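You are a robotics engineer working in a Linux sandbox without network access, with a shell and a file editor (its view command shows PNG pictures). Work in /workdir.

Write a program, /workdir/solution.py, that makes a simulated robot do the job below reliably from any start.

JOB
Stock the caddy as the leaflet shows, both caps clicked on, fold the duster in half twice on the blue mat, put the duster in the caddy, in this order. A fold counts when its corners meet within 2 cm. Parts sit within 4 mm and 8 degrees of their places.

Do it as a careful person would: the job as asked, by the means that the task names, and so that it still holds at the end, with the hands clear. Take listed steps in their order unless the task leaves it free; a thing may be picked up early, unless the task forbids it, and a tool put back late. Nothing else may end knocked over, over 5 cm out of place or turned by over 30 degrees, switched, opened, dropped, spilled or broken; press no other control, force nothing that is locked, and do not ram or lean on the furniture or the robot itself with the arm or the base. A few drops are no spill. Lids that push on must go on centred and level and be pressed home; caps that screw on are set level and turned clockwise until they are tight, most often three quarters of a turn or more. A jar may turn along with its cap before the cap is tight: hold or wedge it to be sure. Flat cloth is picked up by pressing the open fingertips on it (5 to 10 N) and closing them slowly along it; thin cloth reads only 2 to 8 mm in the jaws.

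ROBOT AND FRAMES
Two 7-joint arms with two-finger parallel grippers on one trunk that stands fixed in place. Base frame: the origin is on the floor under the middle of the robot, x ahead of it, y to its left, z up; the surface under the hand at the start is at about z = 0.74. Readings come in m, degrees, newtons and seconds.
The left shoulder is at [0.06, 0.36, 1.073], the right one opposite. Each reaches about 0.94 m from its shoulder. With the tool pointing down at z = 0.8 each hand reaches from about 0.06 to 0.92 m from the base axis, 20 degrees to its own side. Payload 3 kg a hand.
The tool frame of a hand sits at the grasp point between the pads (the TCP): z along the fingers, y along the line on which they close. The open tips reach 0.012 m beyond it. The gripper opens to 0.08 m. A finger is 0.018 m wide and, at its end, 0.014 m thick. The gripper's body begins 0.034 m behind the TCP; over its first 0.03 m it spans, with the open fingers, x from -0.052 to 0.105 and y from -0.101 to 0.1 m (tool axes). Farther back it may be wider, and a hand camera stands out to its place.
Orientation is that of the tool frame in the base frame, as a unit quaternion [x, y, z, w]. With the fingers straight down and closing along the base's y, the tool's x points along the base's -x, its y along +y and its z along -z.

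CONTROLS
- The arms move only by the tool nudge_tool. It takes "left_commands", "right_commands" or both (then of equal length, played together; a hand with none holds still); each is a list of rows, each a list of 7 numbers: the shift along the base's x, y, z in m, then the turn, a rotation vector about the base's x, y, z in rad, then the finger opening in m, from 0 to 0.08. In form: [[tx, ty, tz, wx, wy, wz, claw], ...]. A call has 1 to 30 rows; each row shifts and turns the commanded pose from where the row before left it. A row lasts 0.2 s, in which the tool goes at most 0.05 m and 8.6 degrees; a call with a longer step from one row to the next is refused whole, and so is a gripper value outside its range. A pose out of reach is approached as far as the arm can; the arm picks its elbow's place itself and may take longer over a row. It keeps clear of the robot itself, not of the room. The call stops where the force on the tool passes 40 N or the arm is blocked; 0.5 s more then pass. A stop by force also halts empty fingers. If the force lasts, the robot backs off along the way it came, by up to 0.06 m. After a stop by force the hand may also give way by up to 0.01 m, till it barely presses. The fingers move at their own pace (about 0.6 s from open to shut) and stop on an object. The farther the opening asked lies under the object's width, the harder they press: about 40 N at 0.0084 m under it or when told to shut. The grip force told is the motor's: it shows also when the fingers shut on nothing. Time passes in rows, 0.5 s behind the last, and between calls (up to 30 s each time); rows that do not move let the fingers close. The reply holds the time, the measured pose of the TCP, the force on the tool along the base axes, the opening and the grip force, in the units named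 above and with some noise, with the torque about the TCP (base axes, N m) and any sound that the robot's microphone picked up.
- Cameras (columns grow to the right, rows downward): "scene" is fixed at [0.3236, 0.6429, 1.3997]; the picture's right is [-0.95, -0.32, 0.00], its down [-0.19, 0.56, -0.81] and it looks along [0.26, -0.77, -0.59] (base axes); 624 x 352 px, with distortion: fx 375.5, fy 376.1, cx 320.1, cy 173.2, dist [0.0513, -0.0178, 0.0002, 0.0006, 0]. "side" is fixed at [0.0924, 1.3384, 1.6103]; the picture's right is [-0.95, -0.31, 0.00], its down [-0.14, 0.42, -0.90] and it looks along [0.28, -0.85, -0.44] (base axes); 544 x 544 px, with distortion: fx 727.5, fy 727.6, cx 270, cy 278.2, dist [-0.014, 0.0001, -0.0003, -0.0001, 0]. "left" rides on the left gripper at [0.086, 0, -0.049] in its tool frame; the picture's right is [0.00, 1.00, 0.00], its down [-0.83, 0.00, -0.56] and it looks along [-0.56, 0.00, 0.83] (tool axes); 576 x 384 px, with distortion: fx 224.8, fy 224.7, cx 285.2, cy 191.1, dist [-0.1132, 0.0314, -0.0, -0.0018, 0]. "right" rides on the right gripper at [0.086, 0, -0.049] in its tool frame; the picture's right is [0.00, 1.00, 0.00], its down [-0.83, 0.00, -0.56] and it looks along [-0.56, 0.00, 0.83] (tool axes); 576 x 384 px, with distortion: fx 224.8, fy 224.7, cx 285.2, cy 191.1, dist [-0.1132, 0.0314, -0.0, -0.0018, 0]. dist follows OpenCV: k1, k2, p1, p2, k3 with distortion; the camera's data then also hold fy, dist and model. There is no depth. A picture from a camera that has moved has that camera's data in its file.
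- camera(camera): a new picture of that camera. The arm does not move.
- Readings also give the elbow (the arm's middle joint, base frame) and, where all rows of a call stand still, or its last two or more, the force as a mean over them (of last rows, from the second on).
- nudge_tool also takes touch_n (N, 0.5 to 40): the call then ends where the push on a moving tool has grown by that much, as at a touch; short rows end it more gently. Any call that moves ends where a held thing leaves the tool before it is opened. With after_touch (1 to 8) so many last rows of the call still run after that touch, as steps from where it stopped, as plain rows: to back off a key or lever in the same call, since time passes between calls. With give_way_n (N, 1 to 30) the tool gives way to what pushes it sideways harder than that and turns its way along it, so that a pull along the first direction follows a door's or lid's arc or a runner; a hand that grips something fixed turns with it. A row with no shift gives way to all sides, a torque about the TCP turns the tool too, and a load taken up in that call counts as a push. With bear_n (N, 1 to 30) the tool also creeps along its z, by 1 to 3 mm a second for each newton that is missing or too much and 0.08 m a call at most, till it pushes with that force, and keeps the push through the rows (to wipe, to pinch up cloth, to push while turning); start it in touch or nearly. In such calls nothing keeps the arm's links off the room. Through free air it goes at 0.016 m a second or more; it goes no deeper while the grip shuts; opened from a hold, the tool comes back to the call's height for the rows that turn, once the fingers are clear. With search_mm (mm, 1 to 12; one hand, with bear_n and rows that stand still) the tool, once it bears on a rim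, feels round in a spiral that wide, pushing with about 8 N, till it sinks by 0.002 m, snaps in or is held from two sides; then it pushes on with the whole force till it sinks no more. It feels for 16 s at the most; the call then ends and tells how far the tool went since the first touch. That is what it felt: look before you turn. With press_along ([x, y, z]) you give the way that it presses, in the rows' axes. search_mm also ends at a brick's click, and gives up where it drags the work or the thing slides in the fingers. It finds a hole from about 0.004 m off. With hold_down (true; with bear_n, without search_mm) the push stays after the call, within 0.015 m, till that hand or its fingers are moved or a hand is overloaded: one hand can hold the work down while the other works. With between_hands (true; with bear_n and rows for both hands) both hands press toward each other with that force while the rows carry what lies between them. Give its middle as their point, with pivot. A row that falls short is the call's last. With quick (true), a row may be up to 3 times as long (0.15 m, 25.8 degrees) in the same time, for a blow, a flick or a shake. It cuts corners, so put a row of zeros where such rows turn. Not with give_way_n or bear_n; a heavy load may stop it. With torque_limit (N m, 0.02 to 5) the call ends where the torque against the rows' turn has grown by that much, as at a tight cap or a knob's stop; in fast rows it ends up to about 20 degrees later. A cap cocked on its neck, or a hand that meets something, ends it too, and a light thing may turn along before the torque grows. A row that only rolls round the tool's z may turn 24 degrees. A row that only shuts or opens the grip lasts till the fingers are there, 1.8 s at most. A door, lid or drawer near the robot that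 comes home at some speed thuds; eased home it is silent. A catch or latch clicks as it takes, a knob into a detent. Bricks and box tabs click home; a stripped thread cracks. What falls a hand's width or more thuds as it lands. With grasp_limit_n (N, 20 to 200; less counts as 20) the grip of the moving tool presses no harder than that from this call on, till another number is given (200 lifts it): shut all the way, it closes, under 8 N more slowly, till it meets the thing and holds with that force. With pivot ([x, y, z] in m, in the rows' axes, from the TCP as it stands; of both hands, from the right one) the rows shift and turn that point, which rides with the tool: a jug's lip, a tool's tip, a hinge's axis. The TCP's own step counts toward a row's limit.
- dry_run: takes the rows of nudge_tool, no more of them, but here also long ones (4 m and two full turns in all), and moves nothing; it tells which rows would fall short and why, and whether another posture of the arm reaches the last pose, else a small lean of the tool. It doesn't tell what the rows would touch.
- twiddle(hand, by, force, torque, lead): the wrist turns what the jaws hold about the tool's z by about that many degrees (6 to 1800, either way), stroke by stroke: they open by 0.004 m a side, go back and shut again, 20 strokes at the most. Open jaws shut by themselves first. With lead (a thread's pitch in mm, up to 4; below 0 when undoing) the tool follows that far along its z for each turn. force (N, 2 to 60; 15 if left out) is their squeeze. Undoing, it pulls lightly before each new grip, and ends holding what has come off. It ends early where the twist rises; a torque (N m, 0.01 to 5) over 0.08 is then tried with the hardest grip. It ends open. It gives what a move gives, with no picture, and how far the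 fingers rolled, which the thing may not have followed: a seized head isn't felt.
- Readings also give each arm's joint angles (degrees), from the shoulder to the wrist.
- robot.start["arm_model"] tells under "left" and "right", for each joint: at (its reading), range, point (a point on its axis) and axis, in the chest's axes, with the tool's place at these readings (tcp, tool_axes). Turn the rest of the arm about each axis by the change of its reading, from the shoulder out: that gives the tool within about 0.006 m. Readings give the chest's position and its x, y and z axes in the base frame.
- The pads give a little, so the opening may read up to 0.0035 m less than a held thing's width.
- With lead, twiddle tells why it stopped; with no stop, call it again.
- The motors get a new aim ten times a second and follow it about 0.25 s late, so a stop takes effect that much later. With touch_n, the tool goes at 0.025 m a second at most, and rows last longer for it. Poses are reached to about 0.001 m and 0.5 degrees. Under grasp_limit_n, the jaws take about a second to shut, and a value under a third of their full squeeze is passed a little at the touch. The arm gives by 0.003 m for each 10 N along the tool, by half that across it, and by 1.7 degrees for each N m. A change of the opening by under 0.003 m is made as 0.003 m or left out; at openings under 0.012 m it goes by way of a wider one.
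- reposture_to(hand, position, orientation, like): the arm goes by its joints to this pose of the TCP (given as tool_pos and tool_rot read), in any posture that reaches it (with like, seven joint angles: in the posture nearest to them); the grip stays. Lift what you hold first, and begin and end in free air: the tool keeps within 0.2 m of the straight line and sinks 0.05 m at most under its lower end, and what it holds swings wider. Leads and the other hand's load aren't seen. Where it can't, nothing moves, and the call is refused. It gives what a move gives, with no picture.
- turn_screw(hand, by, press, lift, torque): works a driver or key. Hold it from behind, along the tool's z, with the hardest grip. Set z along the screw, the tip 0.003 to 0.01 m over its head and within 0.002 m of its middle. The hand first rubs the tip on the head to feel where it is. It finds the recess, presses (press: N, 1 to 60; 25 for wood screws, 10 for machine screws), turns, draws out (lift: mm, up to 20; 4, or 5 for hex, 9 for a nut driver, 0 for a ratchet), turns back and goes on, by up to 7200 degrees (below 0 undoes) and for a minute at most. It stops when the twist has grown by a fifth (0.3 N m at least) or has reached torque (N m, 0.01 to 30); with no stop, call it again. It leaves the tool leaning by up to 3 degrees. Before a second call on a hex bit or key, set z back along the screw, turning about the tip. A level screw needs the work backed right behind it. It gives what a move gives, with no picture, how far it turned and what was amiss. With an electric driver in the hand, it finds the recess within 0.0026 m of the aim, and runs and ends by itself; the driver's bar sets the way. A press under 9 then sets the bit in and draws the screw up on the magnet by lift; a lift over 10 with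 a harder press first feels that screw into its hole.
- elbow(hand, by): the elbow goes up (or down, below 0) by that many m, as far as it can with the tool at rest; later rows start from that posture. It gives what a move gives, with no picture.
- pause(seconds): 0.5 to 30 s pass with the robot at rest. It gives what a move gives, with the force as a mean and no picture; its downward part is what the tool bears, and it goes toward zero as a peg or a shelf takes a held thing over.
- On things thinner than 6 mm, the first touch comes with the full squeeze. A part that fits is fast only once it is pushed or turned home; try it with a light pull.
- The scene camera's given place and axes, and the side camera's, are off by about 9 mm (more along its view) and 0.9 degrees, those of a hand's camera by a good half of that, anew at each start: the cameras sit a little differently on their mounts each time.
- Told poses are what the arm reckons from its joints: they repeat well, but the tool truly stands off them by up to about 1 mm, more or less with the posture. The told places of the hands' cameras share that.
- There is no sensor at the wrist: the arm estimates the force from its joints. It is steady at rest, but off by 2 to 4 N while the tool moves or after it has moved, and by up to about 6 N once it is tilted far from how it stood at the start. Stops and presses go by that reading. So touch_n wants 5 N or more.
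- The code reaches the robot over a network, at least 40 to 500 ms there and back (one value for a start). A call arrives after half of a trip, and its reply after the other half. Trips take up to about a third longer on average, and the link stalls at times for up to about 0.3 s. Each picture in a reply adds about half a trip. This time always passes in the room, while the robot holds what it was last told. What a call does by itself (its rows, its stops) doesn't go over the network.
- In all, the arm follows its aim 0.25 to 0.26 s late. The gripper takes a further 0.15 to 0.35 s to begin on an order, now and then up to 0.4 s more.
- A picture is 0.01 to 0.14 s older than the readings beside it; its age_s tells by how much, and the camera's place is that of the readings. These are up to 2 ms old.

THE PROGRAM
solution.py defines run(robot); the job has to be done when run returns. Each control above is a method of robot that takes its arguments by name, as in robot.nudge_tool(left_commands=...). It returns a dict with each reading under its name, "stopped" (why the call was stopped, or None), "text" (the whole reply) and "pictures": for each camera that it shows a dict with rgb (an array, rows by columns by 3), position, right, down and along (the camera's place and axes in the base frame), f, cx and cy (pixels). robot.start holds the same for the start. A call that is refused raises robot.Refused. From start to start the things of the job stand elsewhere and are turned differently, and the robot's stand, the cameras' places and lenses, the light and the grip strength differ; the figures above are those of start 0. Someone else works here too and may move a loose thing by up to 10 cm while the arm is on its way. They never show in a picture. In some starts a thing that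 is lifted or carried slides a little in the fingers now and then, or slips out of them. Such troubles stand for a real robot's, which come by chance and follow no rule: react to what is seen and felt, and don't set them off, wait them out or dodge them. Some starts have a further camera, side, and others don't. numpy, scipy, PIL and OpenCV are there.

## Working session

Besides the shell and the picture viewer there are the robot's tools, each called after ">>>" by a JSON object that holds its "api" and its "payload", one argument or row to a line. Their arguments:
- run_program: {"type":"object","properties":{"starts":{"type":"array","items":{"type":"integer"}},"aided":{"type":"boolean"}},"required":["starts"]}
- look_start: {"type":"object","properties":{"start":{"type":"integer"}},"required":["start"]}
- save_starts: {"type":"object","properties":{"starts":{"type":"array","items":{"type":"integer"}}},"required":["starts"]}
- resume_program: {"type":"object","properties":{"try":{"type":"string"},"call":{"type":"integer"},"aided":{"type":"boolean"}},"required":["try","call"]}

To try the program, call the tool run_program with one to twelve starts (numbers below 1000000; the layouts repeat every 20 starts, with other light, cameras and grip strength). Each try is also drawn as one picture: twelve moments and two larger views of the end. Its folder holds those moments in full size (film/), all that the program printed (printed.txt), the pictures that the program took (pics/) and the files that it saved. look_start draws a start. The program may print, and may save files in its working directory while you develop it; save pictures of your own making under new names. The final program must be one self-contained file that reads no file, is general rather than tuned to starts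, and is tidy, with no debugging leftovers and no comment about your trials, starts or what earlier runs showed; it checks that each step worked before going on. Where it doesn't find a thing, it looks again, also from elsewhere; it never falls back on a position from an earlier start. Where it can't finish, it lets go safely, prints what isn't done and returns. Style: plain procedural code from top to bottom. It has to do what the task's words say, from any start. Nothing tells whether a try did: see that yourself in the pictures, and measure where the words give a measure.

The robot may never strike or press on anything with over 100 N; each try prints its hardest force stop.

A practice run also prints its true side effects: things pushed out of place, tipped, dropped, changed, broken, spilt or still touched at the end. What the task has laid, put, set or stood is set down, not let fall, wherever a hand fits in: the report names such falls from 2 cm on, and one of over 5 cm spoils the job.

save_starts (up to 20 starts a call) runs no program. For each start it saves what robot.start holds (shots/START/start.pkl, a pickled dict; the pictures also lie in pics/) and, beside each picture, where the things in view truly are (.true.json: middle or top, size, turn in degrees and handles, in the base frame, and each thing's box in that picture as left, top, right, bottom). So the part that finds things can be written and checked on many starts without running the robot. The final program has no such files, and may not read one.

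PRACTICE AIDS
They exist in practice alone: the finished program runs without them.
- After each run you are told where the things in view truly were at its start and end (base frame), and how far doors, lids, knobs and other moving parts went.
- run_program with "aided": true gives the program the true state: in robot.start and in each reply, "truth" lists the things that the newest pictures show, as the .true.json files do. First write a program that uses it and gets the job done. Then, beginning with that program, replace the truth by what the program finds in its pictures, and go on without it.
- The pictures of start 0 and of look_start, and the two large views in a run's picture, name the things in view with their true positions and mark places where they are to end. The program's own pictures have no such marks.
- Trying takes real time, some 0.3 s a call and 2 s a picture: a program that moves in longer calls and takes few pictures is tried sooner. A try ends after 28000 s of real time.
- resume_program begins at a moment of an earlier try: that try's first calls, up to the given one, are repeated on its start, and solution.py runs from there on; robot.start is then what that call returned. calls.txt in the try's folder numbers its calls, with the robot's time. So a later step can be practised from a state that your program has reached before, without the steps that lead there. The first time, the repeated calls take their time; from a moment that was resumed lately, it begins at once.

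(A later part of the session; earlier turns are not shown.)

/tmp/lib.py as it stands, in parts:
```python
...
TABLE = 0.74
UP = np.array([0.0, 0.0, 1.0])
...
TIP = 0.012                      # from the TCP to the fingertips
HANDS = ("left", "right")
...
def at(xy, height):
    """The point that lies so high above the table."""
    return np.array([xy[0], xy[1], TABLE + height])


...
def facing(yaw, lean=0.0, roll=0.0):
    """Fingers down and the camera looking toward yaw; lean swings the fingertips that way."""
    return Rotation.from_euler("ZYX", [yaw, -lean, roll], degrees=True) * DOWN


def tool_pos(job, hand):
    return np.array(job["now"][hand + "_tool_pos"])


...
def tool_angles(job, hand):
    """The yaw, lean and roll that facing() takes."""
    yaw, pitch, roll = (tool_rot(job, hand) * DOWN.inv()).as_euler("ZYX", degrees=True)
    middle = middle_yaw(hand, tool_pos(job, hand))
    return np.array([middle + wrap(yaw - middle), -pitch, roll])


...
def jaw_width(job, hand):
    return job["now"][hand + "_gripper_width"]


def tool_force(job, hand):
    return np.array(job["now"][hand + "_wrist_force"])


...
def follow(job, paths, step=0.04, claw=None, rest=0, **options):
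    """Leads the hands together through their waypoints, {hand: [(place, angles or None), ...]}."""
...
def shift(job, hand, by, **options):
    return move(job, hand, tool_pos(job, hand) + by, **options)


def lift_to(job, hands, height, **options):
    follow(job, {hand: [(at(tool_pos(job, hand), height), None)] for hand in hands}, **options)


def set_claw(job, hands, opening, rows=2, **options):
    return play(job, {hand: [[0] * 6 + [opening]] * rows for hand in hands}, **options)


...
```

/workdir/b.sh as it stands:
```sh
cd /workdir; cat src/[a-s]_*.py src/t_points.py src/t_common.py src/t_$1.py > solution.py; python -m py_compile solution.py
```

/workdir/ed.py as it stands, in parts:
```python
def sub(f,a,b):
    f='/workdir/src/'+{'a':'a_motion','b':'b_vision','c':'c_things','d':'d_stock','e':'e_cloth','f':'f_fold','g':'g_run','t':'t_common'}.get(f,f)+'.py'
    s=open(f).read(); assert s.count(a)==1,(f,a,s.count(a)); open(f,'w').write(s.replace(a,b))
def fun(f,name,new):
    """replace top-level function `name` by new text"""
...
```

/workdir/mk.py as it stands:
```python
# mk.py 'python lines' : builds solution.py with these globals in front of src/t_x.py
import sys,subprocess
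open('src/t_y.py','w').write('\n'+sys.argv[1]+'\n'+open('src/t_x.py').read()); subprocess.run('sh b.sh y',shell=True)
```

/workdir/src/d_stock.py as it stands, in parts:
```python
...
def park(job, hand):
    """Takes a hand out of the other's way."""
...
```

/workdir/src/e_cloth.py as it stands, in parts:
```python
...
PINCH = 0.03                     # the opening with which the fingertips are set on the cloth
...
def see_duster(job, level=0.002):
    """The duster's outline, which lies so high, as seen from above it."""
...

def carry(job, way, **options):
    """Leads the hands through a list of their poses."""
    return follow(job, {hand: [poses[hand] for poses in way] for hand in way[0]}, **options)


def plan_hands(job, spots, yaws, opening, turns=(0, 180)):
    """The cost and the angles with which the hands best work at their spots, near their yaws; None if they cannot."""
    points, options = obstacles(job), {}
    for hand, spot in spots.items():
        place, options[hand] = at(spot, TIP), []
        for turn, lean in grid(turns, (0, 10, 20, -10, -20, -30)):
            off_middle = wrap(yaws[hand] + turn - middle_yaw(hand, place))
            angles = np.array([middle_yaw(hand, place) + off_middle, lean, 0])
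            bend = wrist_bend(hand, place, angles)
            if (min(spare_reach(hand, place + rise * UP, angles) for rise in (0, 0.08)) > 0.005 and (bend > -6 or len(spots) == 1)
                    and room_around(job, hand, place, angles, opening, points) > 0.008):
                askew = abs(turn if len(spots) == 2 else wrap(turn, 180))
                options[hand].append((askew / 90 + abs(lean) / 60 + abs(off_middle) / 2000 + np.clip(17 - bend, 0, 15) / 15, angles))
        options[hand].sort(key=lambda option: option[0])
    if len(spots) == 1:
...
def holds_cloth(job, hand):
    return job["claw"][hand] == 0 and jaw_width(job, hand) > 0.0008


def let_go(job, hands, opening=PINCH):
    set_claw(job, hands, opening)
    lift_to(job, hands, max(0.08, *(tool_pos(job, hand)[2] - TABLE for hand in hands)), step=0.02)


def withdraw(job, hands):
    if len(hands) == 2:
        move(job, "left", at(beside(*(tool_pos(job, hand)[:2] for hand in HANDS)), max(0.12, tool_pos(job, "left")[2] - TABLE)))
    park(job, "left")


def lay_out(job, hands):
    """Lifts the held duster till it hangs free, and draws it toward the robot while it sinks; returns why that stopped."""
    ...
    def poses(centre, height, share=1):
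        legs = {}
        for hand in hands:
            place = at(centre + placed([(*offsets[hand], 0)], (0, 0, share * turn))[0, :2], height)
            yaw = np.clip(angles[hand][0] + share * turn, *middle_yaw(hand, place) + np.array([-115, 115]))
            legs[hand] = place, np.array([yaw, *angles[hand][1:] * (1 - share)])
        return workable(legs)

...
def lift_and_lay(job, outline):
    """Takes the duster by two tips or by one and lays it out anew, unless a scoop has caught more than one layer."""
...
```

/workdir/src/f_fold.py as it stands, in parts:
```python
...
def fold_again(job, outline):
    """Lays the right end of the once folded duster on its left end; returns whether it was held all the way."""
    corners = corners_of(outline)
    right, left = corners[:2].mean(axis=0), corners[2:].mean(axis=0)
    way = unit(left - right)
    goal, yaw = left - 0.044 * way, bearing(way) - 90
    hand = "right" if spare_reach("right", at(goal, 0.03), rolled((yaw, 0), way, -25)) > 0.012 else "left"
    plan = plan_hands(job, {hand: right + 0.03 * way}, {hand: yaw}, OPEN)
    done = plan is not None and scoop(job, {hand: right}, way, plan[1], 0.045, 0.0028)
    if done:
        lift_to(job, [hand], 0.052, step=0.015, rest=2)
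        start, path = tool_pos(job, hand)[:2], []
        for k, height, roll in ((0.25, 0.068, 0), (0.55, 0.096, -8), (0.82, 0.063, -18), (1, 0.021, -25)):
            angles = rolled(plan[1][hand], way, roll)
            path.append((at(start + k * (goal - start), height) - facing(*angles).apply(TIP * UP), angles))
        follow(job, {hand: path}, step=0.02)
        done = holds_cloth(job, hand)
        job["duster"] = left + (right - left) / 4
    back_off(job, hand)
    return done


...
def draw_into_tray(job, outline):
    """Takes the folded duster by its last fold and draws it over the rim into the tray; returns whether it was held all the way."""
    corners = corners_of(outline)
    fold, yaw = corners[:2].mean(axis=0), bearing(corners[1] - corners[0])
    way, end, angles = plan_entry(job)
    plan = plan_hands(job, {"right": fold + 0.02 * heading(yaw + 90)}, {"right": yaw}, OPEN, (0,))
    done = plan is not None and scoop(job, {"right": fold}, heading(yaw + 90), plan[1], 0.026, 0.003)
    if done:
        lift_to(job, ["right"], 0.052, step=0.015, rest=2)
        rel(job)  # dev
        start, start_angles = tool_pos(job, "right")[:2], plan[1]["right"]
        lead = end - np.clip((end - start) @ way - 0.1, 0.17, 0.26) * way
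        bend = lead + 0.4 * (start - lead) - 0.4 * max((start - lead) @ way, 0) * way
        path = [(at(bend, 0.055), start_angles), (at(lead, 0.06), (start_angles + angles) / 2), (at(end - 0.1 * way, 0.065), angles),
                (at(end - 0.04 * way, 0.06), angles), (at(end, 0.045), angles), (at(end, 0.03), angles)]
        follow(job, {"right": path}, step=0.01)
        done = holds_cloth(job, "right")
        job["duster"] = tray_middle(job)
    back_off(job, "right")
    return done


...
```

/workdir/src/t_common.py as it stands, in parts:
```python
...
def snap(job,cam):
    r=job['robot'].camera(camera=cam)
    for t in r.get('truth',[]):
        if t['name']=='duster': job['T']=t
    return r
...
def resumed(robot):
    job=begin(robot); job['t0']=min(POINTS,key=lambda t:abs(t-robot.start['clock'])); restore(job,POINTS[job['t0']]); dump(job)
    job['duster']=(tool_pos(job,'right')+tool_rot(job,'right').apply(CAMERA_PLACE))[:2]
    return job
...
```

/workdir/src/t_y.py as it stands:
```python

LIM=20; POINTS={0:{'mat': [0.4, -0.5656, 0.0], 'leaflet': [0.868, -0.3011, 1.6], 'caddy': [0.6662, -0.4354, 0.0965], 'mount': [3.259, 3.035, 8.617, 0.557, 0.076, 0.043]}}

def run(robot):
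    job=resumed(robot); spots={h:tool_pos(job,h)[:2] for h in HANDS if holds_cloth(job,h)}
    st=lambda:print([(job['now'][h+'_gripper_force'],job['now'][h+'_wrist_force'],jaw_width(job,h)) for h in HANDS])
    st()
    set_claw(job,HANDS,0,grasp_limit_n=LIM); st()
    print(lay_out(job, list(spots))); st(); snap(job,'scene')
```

```bash
cd /workdir && cat src/b_vision.py | sed -n 1,200p
```

```text
# ---------------------------------------------------------------- pictures

CAMERA_PLACE = np.array([0.086, 0.0, -0.0487])   # of a hand's camera, in the tool frame
CAMERA_TURN = Rotation.from_euler("ZYX", [90, 0, -34.23], degrees=True)

# log(red / green) and log(blue / green) of each colour, and how far each may stray
TINTS = {
    "blue": (-0.25, 0.20, 0.08, 0.08), "grey": (0.02, -0.05, 0.10, 0.12),
    "teal": (-0.48, 0.08, 0.17, 0.09), "lilac": (-0.14, 0.19, 0.06, 0.09),
    "green": (-0.70, -0.43, 0.27, 0.18), "red": (1.05, 0.08, 0.45, 0.22),
    "orange": (0.68, -0.90, 0.22, 0.40),
}


def make_view(job, camera, picture):
    """A picture with its camera's place and its colours balanced on the blue mat."""
    rgb = picture["rgb"].astype(np.float32)
    logs = np.log(cv2.GaussianBlur(rgb, (0, 0), 1.0) + 4)
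    tint = logs[..., ::2] - logs[..., 1:2]
    light = logs.mean(axis=2)
    bluish = (tint[..., 0] < -0.12) & (tint[..., 1] > 0.08)
    if bluish.mean() > 0.04:
        job["balance"][camera] = (np.median(tint[bluish], axis=0) - TINTS["blue"][:2], np.median(light[bluish]))
    cast, mat_light = job["balance"].get(camera, (0.0, np.median(light)))
    tint = (tint - cast).astype(np.float32)
    light = light - mat_light
    masks = {name: 1 / (1 + (((tint[..., 0] - a) / da) ** 2 + ((tint[..., 1] - b) / db) ** 2) ** 2)
             for name, (a, b, da, db) in TINTS.items()}
    masks["white"] = masks["grey"] * np.clip((light + 0.45) / 0.4, 0, 1)
    masks["dark"] = masks["grey"] * np.clip(-light / 0.25, 0, 1)
    masks["yellow"] = (np.clip((-0.3 - tint[..., 1]) / 0.2, 0, 1) * (tint[..., 0] > -0.05)
                       * (tint[..., 0] < 0.05 - 0.3 * tint[..., 1]))
    masks["black"] = np.clip((-0.35 - light) / 0.3, 0, 1) * (np.abs(tint - (0.1, -0.05)).max(axis=2) < 0.22)
    masks["edge"] = cv2.GaussianBlur(np.minimum(ndimage.gaussian_gradient_magnitude(light, 1.0) / 0.03, 1), (0, 0), 1.5)
    told = {"place": np.array(picture["position"], float),
            "axes": np.array([picture["right"], picture["down"], picture["along"]], float)}
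    lens = np.array([[picture["f"], 0, picture["cx"]], [0, picture.get("fy", picture["f"]), picture["cy"]], [0, 0, 1]])
    view = {"told": told, "lens": lens, "dist": np.array(picture.get("dist", np.zeros(5)), float),
            "smooth": cv2.GaussianBlur(rgb, (0, 0), 0.7), "tint": tint, "light": light, "masks": masks}
    view = mounted(view, job["mount"][camera])
    masks["seen"] = clear_of_fingers(job, camera, view)
    return view


def mounted(view, mount):
    """The view with its camera shifted (mm) and turned (degrees) on its mount."""
    told = view["told"]
    return {**view, "place": told["place"] + mount[:3] / 1000 @ told["axes"],
            "axes": Rotation.from_rotvec(mount[3:], degrees=True).as_matrix() @ told["axes"]}


def clear_of_fingers(job, hand, view):
    """1 where the hand's own fingers are not in its camera's way."""
    clear = np.ones(view["light"].shape, np.float32)
    half = jaw_width(job, hand) / 2
    for side in (-1, 1):
        finger = [(x, side * (half + y), z) for x in (-0.011, 0.011)
                  for y, z in ((-0.001, 0.014), (0.016, 0.014), (0.03, -0.04), (-0.001, -0.04))]
        outline = project(view, tool_pos(job, hand) + tool_rot(job, hand).apply(finger))
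        cv2.fillConvexPoly(clear, cv2.convexHull(outline.astype(np.int32)), 0)
    return clear


def look(job, hand):
    """A new view of the hand's camera, whose place also tells where the tool has come to rest."""
    picture = job["robot"].camera(camera=hand)["pictures"][hand]
    turn = Rotation.from_matrix(np.array([picture["right"], picture["down"], picture["along"]], float).T) * CAMERA_TURN.inv()
    job["now"] = {**job["now"], hand + "_tool_pos": picture["position"] - turn.apply(CAMERA_PLACE), hand + "_tool_rot": turn.as_quat()}
    return make_view(job, hand, picture)


def project(view, points):
    """The pixels of points; those behind or far beside the camera land outside the picture."""
    local = (points - view["place"]) @ view["axes"].T
    depth = np.maximum(local[..., 2], 1e-4)
    x, y = np.clip(local[..., 0] / depth, -3, 3), np.clip(local[..., 1] / depth, -3, 3)
    k1, k2, p1, p2, k3 = view["dist"]
    rr = x * x + y * y
    gain = 1 + rr * (k1 + rr * (k2 + rr * k3))
    lens = view["lens"]
    return np.stack([lens[0, 0] * (x * gain + 2 * p1 * x * y + p2 * (rr + 2 * x * x)) + lens[0, 2],
                     lens[1, 1] * (y * gain + 2 * p2 * x * y + p1 * (rr + 2 * y * y)) + lens[1, 2]], axis=-1)


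def sample(image, pixels):
    """The image's values at a two-dimensional array of pixels, 0 outside it."""
    pixels = pixels.astype(np.float32)
    return np.concatenate([cv2.remap(image, pixels[i:i + 30000], None, cv2.INTER_LINEAR)
                           for i in range(0, len(pixels), 30000)])


def placed(points, poses):
    """Points of a thing (heights from the table) at each of its poses (x, y, yaw)."""
    points, poses = np.asarray(points, float), np.asarray(poses, float)[..., None, :]
    cos, sin = np.cos(np.radians(poses[..., 2])), np.sin(np.radians(poses[..., 2]))
    x = poses[..., 0] + cos * points[:, 0] - sin * points[:, 1]
    y = poses[..., 1] + sin * points[:, 0] + cos * points[:, 1]
    return np.stack([x, y, np.broadcast_to(TABLE + points[:, 2], x.shape)], axis=-1)


def grid(*ranges):
    return np.stack(np.meshgrid(*ranges, indexing="ij"), axis=-1).reshape(-1, len(ranges)).astype(float)


def colour_match(view, pattern):
    """How well a pattern, [(colour, points for each pose), ...], shows at each pose, and how much is in sight."""
    match, sight = 1.0, 1.0
    for colour, points in pattern:
        pixels = project(view, points)
        seen = sample(view["masks"]["seen"], pixels)
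        shown = (sample(view["masks"][colour.removeprefix("not ")], pixels) * seen).sum(axis=1) / (seen.sum(axis=1) + 1e-3)
        if colour.startswith("not "):
            match = match * (1 - shown)
        else:
            match, sight = match * shown, np.minimum(sight, seen.mean(axis=1))
    return match ** (2 / len(pattern)), sight


def best_pose(rate, middle, span, step, rounds=3):
    """The best rated pose on a grid that is refined round by round, and its rating."""
    middle, span, step = (np.array(v, float) for v in (middle, span, step))
    for _ in range(rounds):
        poses = middle + grid(*[s * np.arange(-round(w / s), round(w / s) + 1) for w, s in zip(span, step)])
        rating = rate(poses)
        near_best = (rating >= 0.99 * rating.max()) & np.all(np.abs(poses - poses[rating.argmax()]) <= 3 * step, axis=1)
        middle, span, step = poses[near_best].mean(axis=0), np.minimum(span, 1.2 * step), 0.4 * step
    return middle, rating.max()


def find_pattern(views, pattern, middle, span, step, rounds=3):
    def rate(poses):
        posed = [(colour, placed(points, poses)) for colour, points in pattern]
        match, sight = np.array([colour_match(view, posed) for view in views]).transpose(1, 0, 2)
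        return (match * sight).sum(axis=0) / np.maximum(sight.sum(axis=0), 0.5)
    return best_pose(rate, middle, span, step, rounds)


def nearby_edges(view, points, tangents, visible, reach):
    """For each point of an outline the picture's edge next to it: its pixel, normal and weight."""
    pixels = project(view, points)
    along = project(view, points + 1e-4 * tangents) - pixels
    along /= np.linalg.norm(along, axis=1, keepdims=True) + 1e-12
    normals = along[:, ::-1] * (1, -1)
    steps = np.arange(-reach - 1, reach + 1.01, 0.25)
    lines = pixels[:, None] + steps[:, None] * normals[:, None]
    colours = sum(sample(view["smooth"], lines + k * along[:, None]) for k in (-1.5, 0, 1.5)) / 3
    slope = ndimage.gaussian_filter1d(colours, 2.0, axis=1, order=1, mode="nearest") * 4
    grey = slope.mean(axis=2, keepdims=True)
    strength = np.sqrt(grey[..., 0] ** 2 + 4 * ((slope - grey) ** 2).sum(axis=2))
    peaks = (strength >= np.roll(strength, 1, 1)) & (strength >= np.roll(strength, -1, 1)) & (np.abs(steps) <= reach)
    best = (strength * peaks * np.exp(-0.5 * (steps / reach) ** 2)).argmax(axis=1).clip(1, len(steps) - 2)
    before, top, after = (strength[np.arange(len(best)), best + k] for k in (-1, 0, 1))
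    offset = steps[best] + 0.125 * np.clip((after - before) / np.maximum(2 * top - before - after, 1e-6), -1, 1)
    height, width = view["light"].shape
    inside = np.all((lines[:, [0, -1]] > 2) & (lines[:, [0, -1]] < (width - 3, height - 3)), axis=(1, 2))
    weights = np.clip((top - 1.0) / 3, 0, 1) * peaks.any(axis=1) * inside * visible
    return pixels + offset[:, None] * normals, normals, weights, inside * visible


def fit_outlines(outlines, start, spread, reaches=(5, 3, 2)):
    """Fits values so that outlines(values), [(view, points, tangents, visible), ...], lie on edges.

    Returns the values and the share of the outlines in sight that found an edge."""
    values = start = np.array(start, float)

    def misses(trial):
        return np.concatenate([((project(view, points) - pixels) * normals).sum(axis=1)
                               for (view, points, _, _), (pixels, normals, _, _) in zip(outlines(trial), edges)])

    def costs(scaled):
        miss = misses(start + scaled * spread)
        soft = reach / 4
        return np.append(weights * np.sign(miss) * soft * np.sqrt(np.log1p((miss / soft) ** 2)), 0.5 * scaled)

    for reach in reaches:
        edges = [nearby_edges(*outline, reach) for outline in outlines(values)]
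        weights = np.concatenate([edge[2] for edge in edges])
        values = start + spread * least_squares(costs, (values - start) / spread, method="lm", max_nfev=150).x
    in_sight = sum(edge[3].sum() for edge in edges)
    return values, ((np.abs(misses(values)) < 1.0) & (weights > 0.1)).sum() / max(in_sight, 20)
```

```bash
cd /workdir && cat ed.py && cat runs/088_start516/printed.txt | cut -c1-600 | head -20; cat runs/090_start516/printed.txt | cut -c1-600| head; cat v/st516
```

```text
def sub(f,a,b):
    f='/workdir/src/'+{'a':'a_motion','b':'b_vision','c':'c_things','d':'d_stock','e':'e_cloth','f':'f_fold','g':'g_run','t':'t_common'}.get(f,f)+'.py'
    s=open(f).read(); assert s.count(a)==1,(f,a,s.count(a)); open(f,'w').write(s.replace(a,b))
def fun(f,name,new):
    """replace top-level function `name` by new text"""
    import re
    f='/workdir/src/'+{'a':'a_motion','b':'b_vision','c':'c_things','d':'d_stock','e':'e_cloth','f':'f_fold','g':'g_run','t':'t_common'}.get(f,f)+'.py'
    s=open(f).read(); a=s.index('def '+name+'(' if s.startswith('def '+name+'(') else '\ndef '+name+'(')+1
    m=re.search(r'\n+(?=[^\s])',s[a:]); b=a+m.start() if m else len(s)
    new=new.strip('\n')
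    s=s[:a]+new+(s[b:] or '\n') if new else s[:a]+s[b:].lstrip('\n')
    open(f,'w').write(s)
STATE {'mat': [0.4, -0.5656, 0.0], 'leaflet': [0.868, -0.3011, 1.6], 'caddy': [0.6662, -0.4354, 0.0965], 'mount': [3.259, 3.035, 8.617, 0.557, 0.076, 0.043]}
[([0.5005, 0.3797, 1.0403], [-11.6, -16.5, 8.8, 141.2, 2.8, 55.0, -74.7], [-2.4, -1.0, -0.5]), ([0.5268, -0.0131, 1.0699], [37.6, 0.1, 3.0, 123.0, -27.9, 46.2, -106.9], [1.5, 0.8, -0.8])]
SEE 1 244.3 0.38 0.785 (652 -6 1) (494 -144 25) (497 -120 1) (508 63 1) Q [[445 -109] [542 -114] [683 -30] [447 86]] [ 98. 164. 263. 195.] [24]
 pairs [0.87, 0.35, 0.32] 0.69 True
 grip {'left': ([0.475, 0.073], [-26.0, 0.0, 0.0]), 'right': ([0.633, -0.003], [154.0, 20.0, 0.0])}
  took 272.0 13 {'l': 0.0023, 'r': 0.0023} [11, 6]
  stretched 0.208 [0.0023, 0.0023]
SEE 2 300.6 0.78 0.766 (433 -144 4) (694 -127 1) (658 139 2) (497 50 22) Q [[447 -166] [691 -123] [649 199] [462 51]] [248. 326. 238. 218.] []
 pairs [1.24, 0.26, 0.21] 1.22 True
 grip {'left': ([0.658, 0.119], [-82.0, 0.0, 0.0]), 'right': ([0.691, -0.109], [98.0, 0.0, 0.0])}
  took 322.4 13 {'l': 0.0016, 'r': 0.002} [5, 7]
  stretched 0.231 [0.0016, 0.002]
SEE 3 348.3 0.97 0.753 (707 -196 6) (444 -159 11) (462 105 3) (728 72 3) Q [[438 -165] [708 -194] [733 75] [463 105]] [271. 270. 272. 272.] []
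 pairs [1.14, 0.75, 0.65] 1.12 True
 grip {'left': ([0.725, 0.055], [-94.0, 0.0, 0.0]), 'right': ([0.709, -0.179], [86.0, 0.0, 0.0])}
  took 370.1 13 {'l': 0.0023, 'r': 0.002} [4, 3]
  stretched 0.238 [0.0023, 0.002]
SEE 4 396.0 0.98 0.757 (465 -166 1) (733 -144 1) (722 127 1) (463 108 17) Q [[463 -164] [734 -149] [720 125] [447 108]] [272. 274. 273. 273.] []
STATE {'mat': [0.4, -0.5656, 0.0], 'leaflet': [0.868, -0.3011, 1.6], 'caddy': [0.6662, -0.4354, 0.0965], 'mount': [3.259, 3.035, 8.617, 0.557, 0.076, 0.043]}
[(38.9, [-1.3, -1.0, 3.2], 0.0016), (38.8, [1.8, 0.5, 3.9], 0.002)]
[(20.5, [-1.3, -0.7, 3.4], 0.002), (20.3, [1.9, 0.7, 3.9], 0.002)]
STOP 267.8 stopped in row 4 (left hand): the held thing left the tool; the commanded pose i 
stopped in row 4 (left hand): the held thing left the tool; the commanded pose is now the measured one
[(30.2, [0.2, -1.6, 0.0], 0.0), (19.9, [2.5, 1.8, 0.3], 0.002)]
{'mat': [0.4, -0.5656, 0.0], 'leaflet': [0.868, -0.3011, 1.6], 'caddy': [0.6662, -0.4354, 0.0965], 'mount': [3.259, 3.035, 8.617, 0.557, 0.076, 0.043]}
```

```bash
cd /workdir && cat > /tmp/e.py <<'EOF'
from ed import *
fun('e','carry','''
def carry(job, way, **options):
    """Leads the hands that hold the duster through a list of their poses; returns why they stopped, or None.

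    After a jolt that has passed they go on, unless it comes again at the same place."""
    hands, jolts = list(way[0]), []
    for _ in range(5):
        line = np.array([tool_pos(job, hands[0])] + [poses[hands[0]][0] for poses in way])
        stopped = follow(job, {hand: [poses[hand] for poses in way] for hand in hands}, **options)
        here = tool_pos(job, hands[0])
        if stopped: print("  jolt", here.round(3), [(jaw_width(job, h), tool_force(job, h)) for h in hands], stopped)  # dev
        passed = all(holds_cloth(job, hand) and np.linalg.norm(tool_force(job, hand)) < 12 for hand in hands)
        if not stopped or not passed or any(np.linalg.norm(here - jolt) < 0.01 for jolt in jolts):
            break
        jolts.append(here)
        away = np.linalg.norm(line - here, axis=1)
        way = way[np.argmin(away[:-1] + away[1:] - np.linalg.norm(np.diff(line, axis=0), axis=1)):]
    return stopped
''')
sub('f','''            path.append((at(start + k * (goal - start), height) - facing(*angles).apply(TIP * UP), angles))
        follow(job, {hand: path}, step=0.02)''','''            path.append({hand: (at(start + k * (goal - start), height) - facing(*angles).apply(TIP * UP), angles)})
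        carry(job, path, step=0.02)''')
sub('f','''        follow(job, {"right": path}, step=0.01)''','''        carry(job, [{"right": pose} for pose in path], step=0.01)''')
EOF
PYTHONPATH=. python /tmp/e.py
cat > src/t_x.py <<'EOF'

def run(robot):
    job=resumed(robot); spots={h:tool_pos(job,h)[:2] for h in HANDS if holds_cloth(job,h)}
    print(lay_out(job, list(spots)))
    job["tried"] = [tool_pos(job, hand)[:2] for hand in spots]
    let_go(job, spots); withdraw(job, spots)
    for _ in range(2):
        lift_and_lay(job, see_duster(job))
    see_duster(job)
EOF
python mk.py "POINTS={0:$(cat v/st516)}"
```

```text
(no output)
```

>>> {"api": "resume_program", "payload": {
  "try": "087_start516",
  "call": 126,
  "aided": true
}}

```text
start 516: the program ran to its end; ended at 397 s after 49 calls; force stops 2, the hardest at 47 N; side effects: none; picture: runs/091_start516/film.png
truly, at the start (base frame, m): screen spray middle [0.513, -0.295, 0.788], turned -2.0 degrees; swab tube middle [0.77, -0.458, 0.775], turned 111.0 degrees; dusting brush middle [0.805, -0.362, 0.777], turned 169.0 degrees; key cleaner middle [0.81, -0.315, 0.78], turned -90.0 degrees; spray cap middle [0.63, -0.261, 0.753], turned -147.0 degrees; tube cap middle [0.67, -0.211, 0.748], turned 10.0 degrees; duster middle [0.572, -0.108, 0.765], its own corners [[0.529, -0.119, 0.741], [0.587, -0.197, 0.741], [0.541, -0.183, 0.743], [0.59, -0.017, 0.742]], 17% lying open; blue mat top [0.747, -0.207, 0.74], turned -90.0 degrees; caddy top [0.542, -0.436, 0.744], turned -90.0 degrees; keyboard middle [0.29, -0.758, 1.044], turned -180.0 degrees; postal box lid flap middle [0.602, 0.25, 0.741], turned to 0.0 degrees (shut 90.0, open 0.0); caddy middle [0.574, -0.436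, 0.752], turned -90.0 degrees; postal box right lid wing middle [0.49, 0.344, 0.741], turned to 0.0 degrees (shut 90.0, open 0.0); postal box lid middle [0.602, 0.347, 0.741], turned to 0.0 degrees (shut 90.0, open 0.0)
truly, at the end (base frame, m): screen spray middle [0.667, -0.368, 0.792], turned -11.0 degrees; swab tube middle [0.667, -0.42, 0.779], turned 113.0 degrees; dusting brush middle [0.666, -0.466, 0.781], turned -156.0 degrees; key cleaner middle [0.667, -0.507, 0.784], turned -48.0 degrees; spray cap middle [0.667, -0.368, 0.831], turned -151.0 degrees; tube cap middle [0.667, -0.42, 0.815], turned 73.0 degrees; duster middle [0.48, -0.023, 0.755], its own corners [[0.495, -0.128, 0.741], [0.526, -0.09, 0.741], [0.447, -0.066, 0.747], [0.52, 0.063, 0.743]], 26% lying open; blue mat top [0.747, -0.207, 0.74], turned -90.0 degrees; caddy top [0.542, -0.435, 0.744], turned -90.0 degrees; postal box right lid wing middle [0.49, 0.344, 0.741], turned to 0.0 degrees (shut 90.0, open 0.0); postal box right back ear middle [0.48, 0.45, 0.741], turned to 0.0 degrees (shut 90.0, open 0.0); postal box lid middle [0.602, 0.347, 0.741], turned to 0.0 degrees (shut 90.0, open 0.0); postal box back wall middle [0.602, 0.449, 0.741], turned to -0.0 degrees (shut 90.0, open 0.0); postal box lid flap middle [0.602, 0.25, 0.741], turned to 0.0 degrees (shut 90.0, open 0.0); postal box right side middle [0.48, 0.557, 0.741], turned to 0.0 degrees (shut 90.0, open 0.0); postal box middle [0.602, 0.557, 0.741], turned -180.0 degrees
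truly, parts that move: postal box lid flap turns from 90 (shut) to 0 (open) degrees: 0 at the start, 0 to 0 on the way, 0 at the end; postal box right lid wing turns from 90 (shut) to 0 (open) degrees: 0 at the start, 0 to 0 on the way, 0 at the end; postal box lid turns from 90 (shut) to 0 (open) degrees: 0 at the start, 0 to 0 on the way, 0 at the end; postal box back wall turns from 90 (shut) to 0 (open) degrees: -0 at the start, -0 to -0 on the way, -0 at the end; postal box front wall turns from 90 (shut) to 0 (open) degrees: -0 at the start, -0 to -0 on the way, -0 at the end; postal box right back ear turns from 90 (shut) to 0 (open) degrees: 0 at the start, 0 to 0 on the way, 0 at the end; postal box right side turns from 90 (shut) to 0 (open) degrees: 0 at the start, 0 to 0 on the way, 0 at the end; postal box left lid wing turns from 90 (shut) to 0 (open) degrees: 0 at the start, 0 to 0 on the way, 0 at the end
 the force on the tool passed its limit at 47 N (the readings are from after the stop); the commanded pose is now the measured one
stopped in row 4 (left hand): the force on the tool passed its limit at 47 N (the readings are from after the stop); the commanded pose is now the measured one
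SEE 1 283.9 0.41 0.781 (653 -1 1) (483 -149 26) (450 -119 1) (506 70 2) Q [[425 -114] [536 -120] [678 -23] [440 90]] [111. 171. 263. 204.] [44]
 pairs [0.23, 0.22, 0.13] 0.11 False
 grip {'left': ([0.619, -0.023], [-145.0, 20.0, 0.0]), 'right': ([0.486, -0.116], [35.0, 0.0, 0.0])}
  took 312.7 7 {'l': 0.0023, 'r': 0.002} [10, 10]
STOP 315.2 stopped in row 9 (left hand): the held thing left the tool; the commanded pose i 
  jolt [ 0.618 -0.024  0.971] [(0.0004, array([-2. , -2.2, -1.4])), (0.002, array([ 1.4,  1.3, -0.3]))] stopped in row 9 (left hand): the held thing left the tool; the commanded pose is now the measured one
STOP 325.2 stopped in row 18 (right hand): the held thing left the tool; the commanded pose 
  jolt [ 0.512 -0.102  1.14 ] [(0.0, array([0.5, 0.8, 0.1]))] stopped in row 18 (right hand): the held thing left the tool; the commanded pose is now the measured one
SEE 2 336.2 0.22 0.792 (551 -59 10) (471 -101 1) (415 -25 1) (544 32 2) Q [[422 -145] [519 -40] [528 75] [416 56]] [142. 116. 114. 201.] [90, 94, 91]
 pairs [0.1, 0.1, 0.1] 0.08 False
 grip {'left': ([0.509, 0.038], [-111.0, 20.0, 0.0]), 'right': ([0.469, -0.069], [69.0, 0.0, 0.0])}
  took 361.9 7 {'l': 0.0016, 'r': 0.0} [4, 6]
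  took 378.4 7 {'r': 0.0043} [9]
STOP 380.3 stopped in row 6 (left hand): the force on the tool passed its limit at 47 N (th [([0.4999, 0.0379, 0.8623], [0.231, 0.293, 1.3429], [11.9, 20.1, 21.3, 129.2, 23.5, 31.6, -99.2]), ([0.4681, -0.062, 0.876], [0.1749, -0.271, 1.3649], [39.4, 11.8, -3.2, 136.6, 0.9, 31.3, -34.1])]
  jolt [0.5   0.038 0.862] [(0.0, array([-1.7, -2.8, -0.1])), (0.0043, array([0.6, 2.4, 2. ]))] stopped in row 6 (left hand): the force on the tool passed its limit at 47 N (the readings are from after the stop); the commanded pose is now the measured one
STOP 389.0 stopped in row 13 (right hand): the held thing left the tool; the commanded pose 
  jolt [ 0.469 -0.063  1.12 ] [(0.0, array([1.2, 2. , 1.7]))] stopped in row 13 (right hand): the held thing left the tool; the commanded pose is now the measured one
SEE 3 396.9 0.26 0.785 (495 -128 1) (526 -90 1) (447 -66 7) (520 63 3) Q [[461 -145] [552 -72] [499 96] [411 23]] [116. 176. 114. 175.] [49, 78, 82]
```

View /workdir/runs/091_start516/film.png

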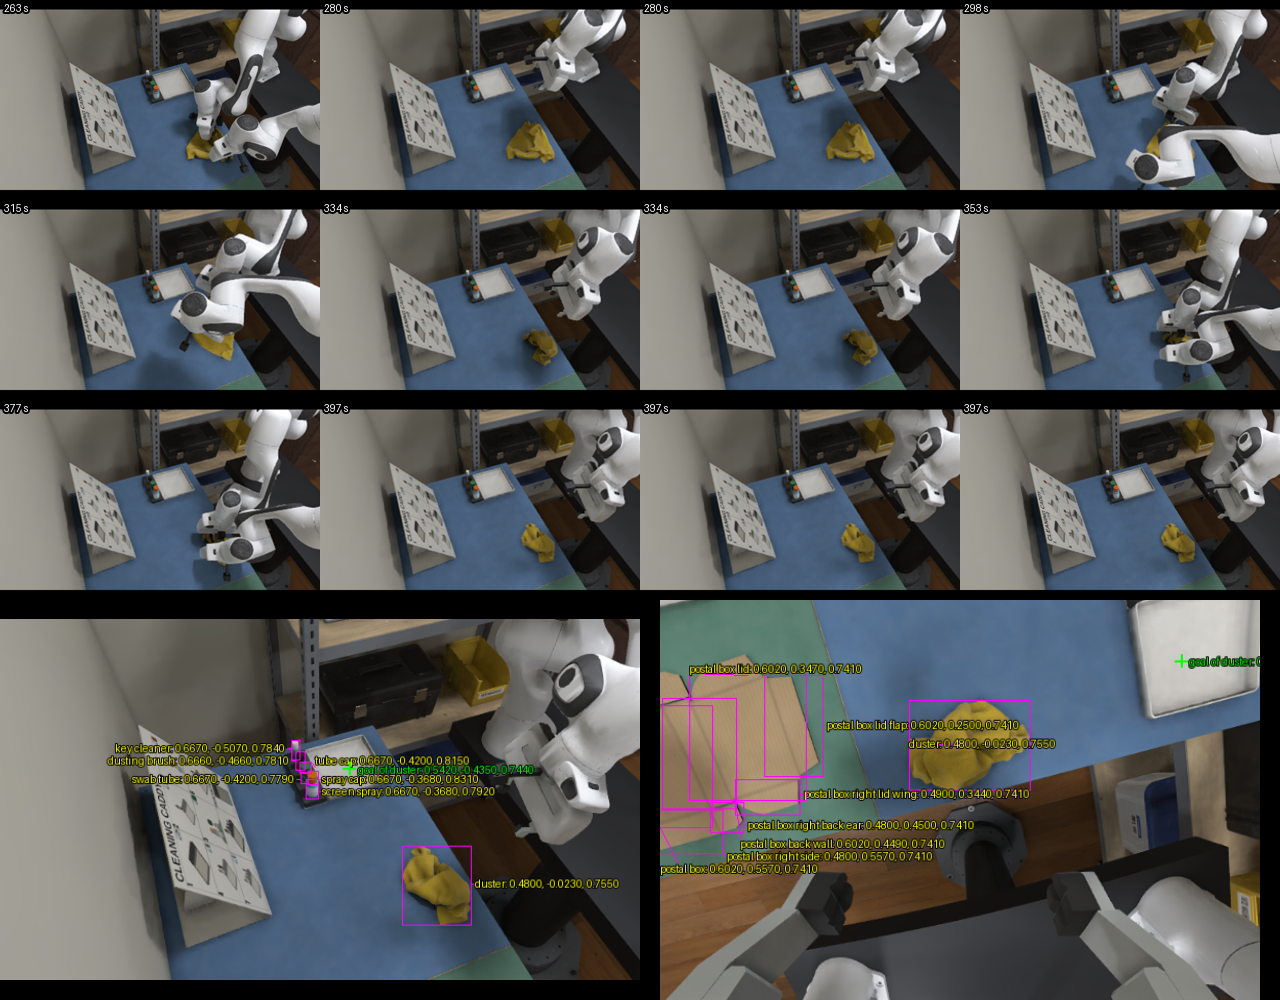

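```bash
cd /workdir && head -5 runs/091_start516/printed.txt | cut -c1-500; ls runs/091_start516/film; sed -n 108,127p runs/087_start516/calls.txt
```

```text
STATE {'mat': [0.4, -0.5656, 0.0], 'leaflet': [0.868, -0.3011, 1.6], 'caddy': [0.6662, -0.4354, 0.0965], 'mount': [3.259, 3.035, 8.617, 0.557, 0.076, 0.043]}
STOP 266.0 stopped in row 4 (left hand): the force on the tool passed its limit at 47 N (th [([0.4708, 0.0404, 0.7997], [0.2541, 0.2791, 1.3233], [14.9, 26.1, 20.1, 132.8, -20.5, 22.2, -38.9]), ([0.4713, -0.097, 0.8104], [0.225, -0.263, 1.3369], [31.0, 21.3, -1.6, 133.4, 35.9, 35.7, -136.4])]
  jolt [0.471 0.04  0.8  ] [(0.002, array([  5.9, -12.1, -16.1])), (0.002, array([0.9, 0.6, 1.7]))] stopped in row 4 (left hand): the force on the tool passed its limit at 47 N (the readings are from after the stop); the commanded pose is now the measured one
stopped in row 4 (left hand): the force on the tool passed its limit at 47 N (the readings are from after the stop); the commanded pose is now the measured one
SEE 1 283.9 0.41 0.781 (653 -1 1) (483 -149 26) (450 -119 1) (506 70 2) Q [[425 -114] [536 -120] [678 -23] [440 90]] [111. 171. 263. 204.] [44]
00_263s.png
01_280s.png
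02_280s.png
03_298s.png
04_315s.png
05_334s.png
06_334s.png
07_353s.png
08_377s.png
09_397s.png
10_397s.png
11_397s.png
108 210.6 s nudge_tool
109 214.5 s nudge_tool
110 217.4 s nudge_tool
111 220.5 s nudge_tool
112 225.2 s nudge_tool
113 231.1 s nudge_tool
114 232.5 s nudge_tool
115 234.0 s nudge_tool
116 237.3 s nudge_tool
117 242.5 s nudge_tool
118 242.7 s camera
119 248.6 s nudge_tool
120 252.2 s nudge_tool
121 254.4 s nudge_tool
122 256.5 s nudge_tool
123 257.6 s nudge_tool
124 258.7 s nudge_tool
125 263.1 s nudge_tool
126 264.6 s nudge_tool
127 266.1 s nudge_tool
```

```bash
cd /workdir && cat > src/t_x.py <<'EOF'

def run(robot):
    job=resumed(robot); print(tool_angles(job,'left'),tool_pos(job,'left'))
    set_claw(job,['right'],PINCH); lift_to(job,['right'],0.1); park(job,'right')
    def go(by,n):
        for i in range(n):
            s=shift(job,'left',np.array(by),step=0.005,rest=2)
            print((1000*(tool_pos(job,'left')-(0,0,TABLE))).round(),tool_force(job,'left'),jaw_width(job,'left'))
            if s or np.linalg.norm(tool_force(job,'left'))>25: break
    go((0,0,0.008),3); snap(job,'left'); snap(job,'scene')
    lift_to(job,['left'],0.022,step=0.005)
    go((0,0.012,0),6); snap(job,'left'); snap(job,'scene')
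    go((-0.015,-0.005,0),9); snap(job,'left'); snap(job,'scene')
    go((0,0,0.02),8); snap(job,'left'); snap(job,'scene')
EOF
python mk.py "POINTS={0:$(cat v/st516)}"
```

```text
(no output)
```

>>> {"api": "resume_program", "payload": {
  "try": "087_start516",
  "call": 126,
  "aided": true
}}

```text
start 516: the program ran to its end; ended at 290 s after 20 calls; force stops 0; side effects: ck cloth is still touched; picture: runs/092_start516/film.png
truly, at the start (base frame, m): screen spray middle [0.513, -0.295, 0.788], turned -2.0 degrees; swab tube middle [0.77, -0.458, 0.775], turned 111.0 degrees; dusting brush middle [0.805, -0.362, 0.777], turned 169.0 degrees; key cleaner middle [0.81, -0.315, 0.78], turned -90.0 degrees; spray cap middle [0.63, -0.261, 0.753], turned -147.0 degrees; tube cap middle [0.67, -0.211, 0.748], turned 10.0 degrees; duster middle [0.572, -0.108, 0.765], its own corners [[0.529, -0.119, 0.741], [0.587, -0.197, 0.741], [0.541, -0.183, 0.743], [0.59, -0.017, 0.742]], 17% lying open; blue mat top [0.747, -0.207, 0.74], turned -90.0 degrees; caddy top [0.542, -0.436, 0.744], turned -90.0 degrees; keyboard middle [0.29, -0.758, 1.044], turned -180.0 degrees; postal box lid flap middle [0.602, 0.25, 0.741], turned to 0.0 degrees (shut 90.0, open 0.0); caddy middle [0.574, -0.436, 0.752], turned -90.0 degrees; postal box right lid wing middle [0.49, 0.344, 0.741], turned to 0.0 degrees (shut 90.0, open 0.0); postal box lid middle [0.602, 0.347, 0.741], turned to 0.0 degrees (shut 90.0, open 0.0)
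truly, at the end (base frame, m): screen spray middle [0.667, -0.368, 0.792], turned -11.0 degrees; swab tube middle [0.667, -0.42, 0.779], turned 113.0 degrees; dusting brush middle [0.666, -0.466, 0.781], turned -156.0 degrees; key cleaner middle [0.667, -0.507, 0.784], turned -48.0 degrees; spray cap middle [0.667, -0.368, 0.831], turned -151.0 degrees; tube cap middle [0.667, -0.42, 0.815], turned 73.0 degrees; duster middle [0.508, -0.015, 0.752], its own corners [[0.653, -0.001, 0.741], [0.471, -0.125, 0.766], [0.496, -0.1, 0.741], [0.486, 0.092, 0.747]], 39% lying open; blue mat top [0.747, -0.207, 0.74], turned -90.0 degrees; caddy top [0.542, -0.435, 0.744], turned -90.0 degrees; postal box lid flap middle [0.602, 0.25, 0.741], turned to 0.0 degrees (shut 90.0, open 0.0); postal box right lid wing middle [0.49, 0.344, 0.741], turned to 0.0 degrees (shut 90.0, open 0.0); postal box lid middle [0.602, 0.347, 0.741], turned to 0.0 degrees (shut 90.0, open 0.0); caddy middle [0.574, -0.435, 0.752], turned -90.0 degrees; keyboard middle [0.29, -0.758, 1.044], turned -180.0 degrees; postal box back wall middle [0.602, 0.449, 0.741], turned to -0.0 degrees (shut 90.0, open 0.0)
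truly, parts that move: postal box lid flap turns from 90 (shut) to 0 (open) degrees: 0 at the start, 0 to 0 on the way, 0 at the end; postal box right lid wing turns from 90 (shut) to 0 (open) degrees: 0 at the start, 0 to 0 on the way, 0 at the end; postal box lid turns from 90 (shut) to 0 (open) degrees: 0 at the start, 0 to 0 on the way, 0 at the end; postal box back wall turns from 90 (shut) to 0 (open) degrees: -0 at the start, -0 to -0 on the way, -0 at the end
STATE {'mat': [0.4, -0.5656, 0.0], 'leaflet': [0.868, -0.3011, 1.6], 'caddy': [0.6662, -0.4354, 0.0965], 'mount': [3.259, 3.035, 8.617, 0.557, 0.076, 0.043]}
[-90.32461851   0.16116171   0.32461851] [0.4727 0.0488 0.7572]
[472.  49.  24.] [-1.3 -0.6 -0.9] 0.0016
[473.  49.  32.] [-0.4 -0.5 -0.3] 0.0016
[473.  49.  39.] [-0.7 -3.6 -1.5] 0.0016
[473.  59.  23.] [-1.1 -6.8 -0.9] 0.0016
[475.  66.  24.] [  5.3 -18.   -6.2] 0.002
[474.  74.  23.] [  5.3 -27.7  -6.8] 0.002
[462.  71.  24.] [ 12.8 -25.5  -6.9] 0.002
[461.  71.  40.] [ 13.4 -25.4 -17.8] 0.002
```

```bash
cd /workdir && ls runs/092_start516/pics | grep png; python - <<'EOF'
import cv2,glob,numpy as np
fs=sorted(glob.glob('runs/092_start516/pics/*left.png'))[-4:]
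ims=[cv2.imread(f) for f in fs]
cv2.imwrite('v/a.png',np.vstack([np.hstack(ims[:2]),np.hstack(ims[2:])]))
EOF
```

```text
166_left.png
168_scene.png
173_left.png
174_scene.png
176_left.png
177_scene.png
179_left.png
180_scene.png
```

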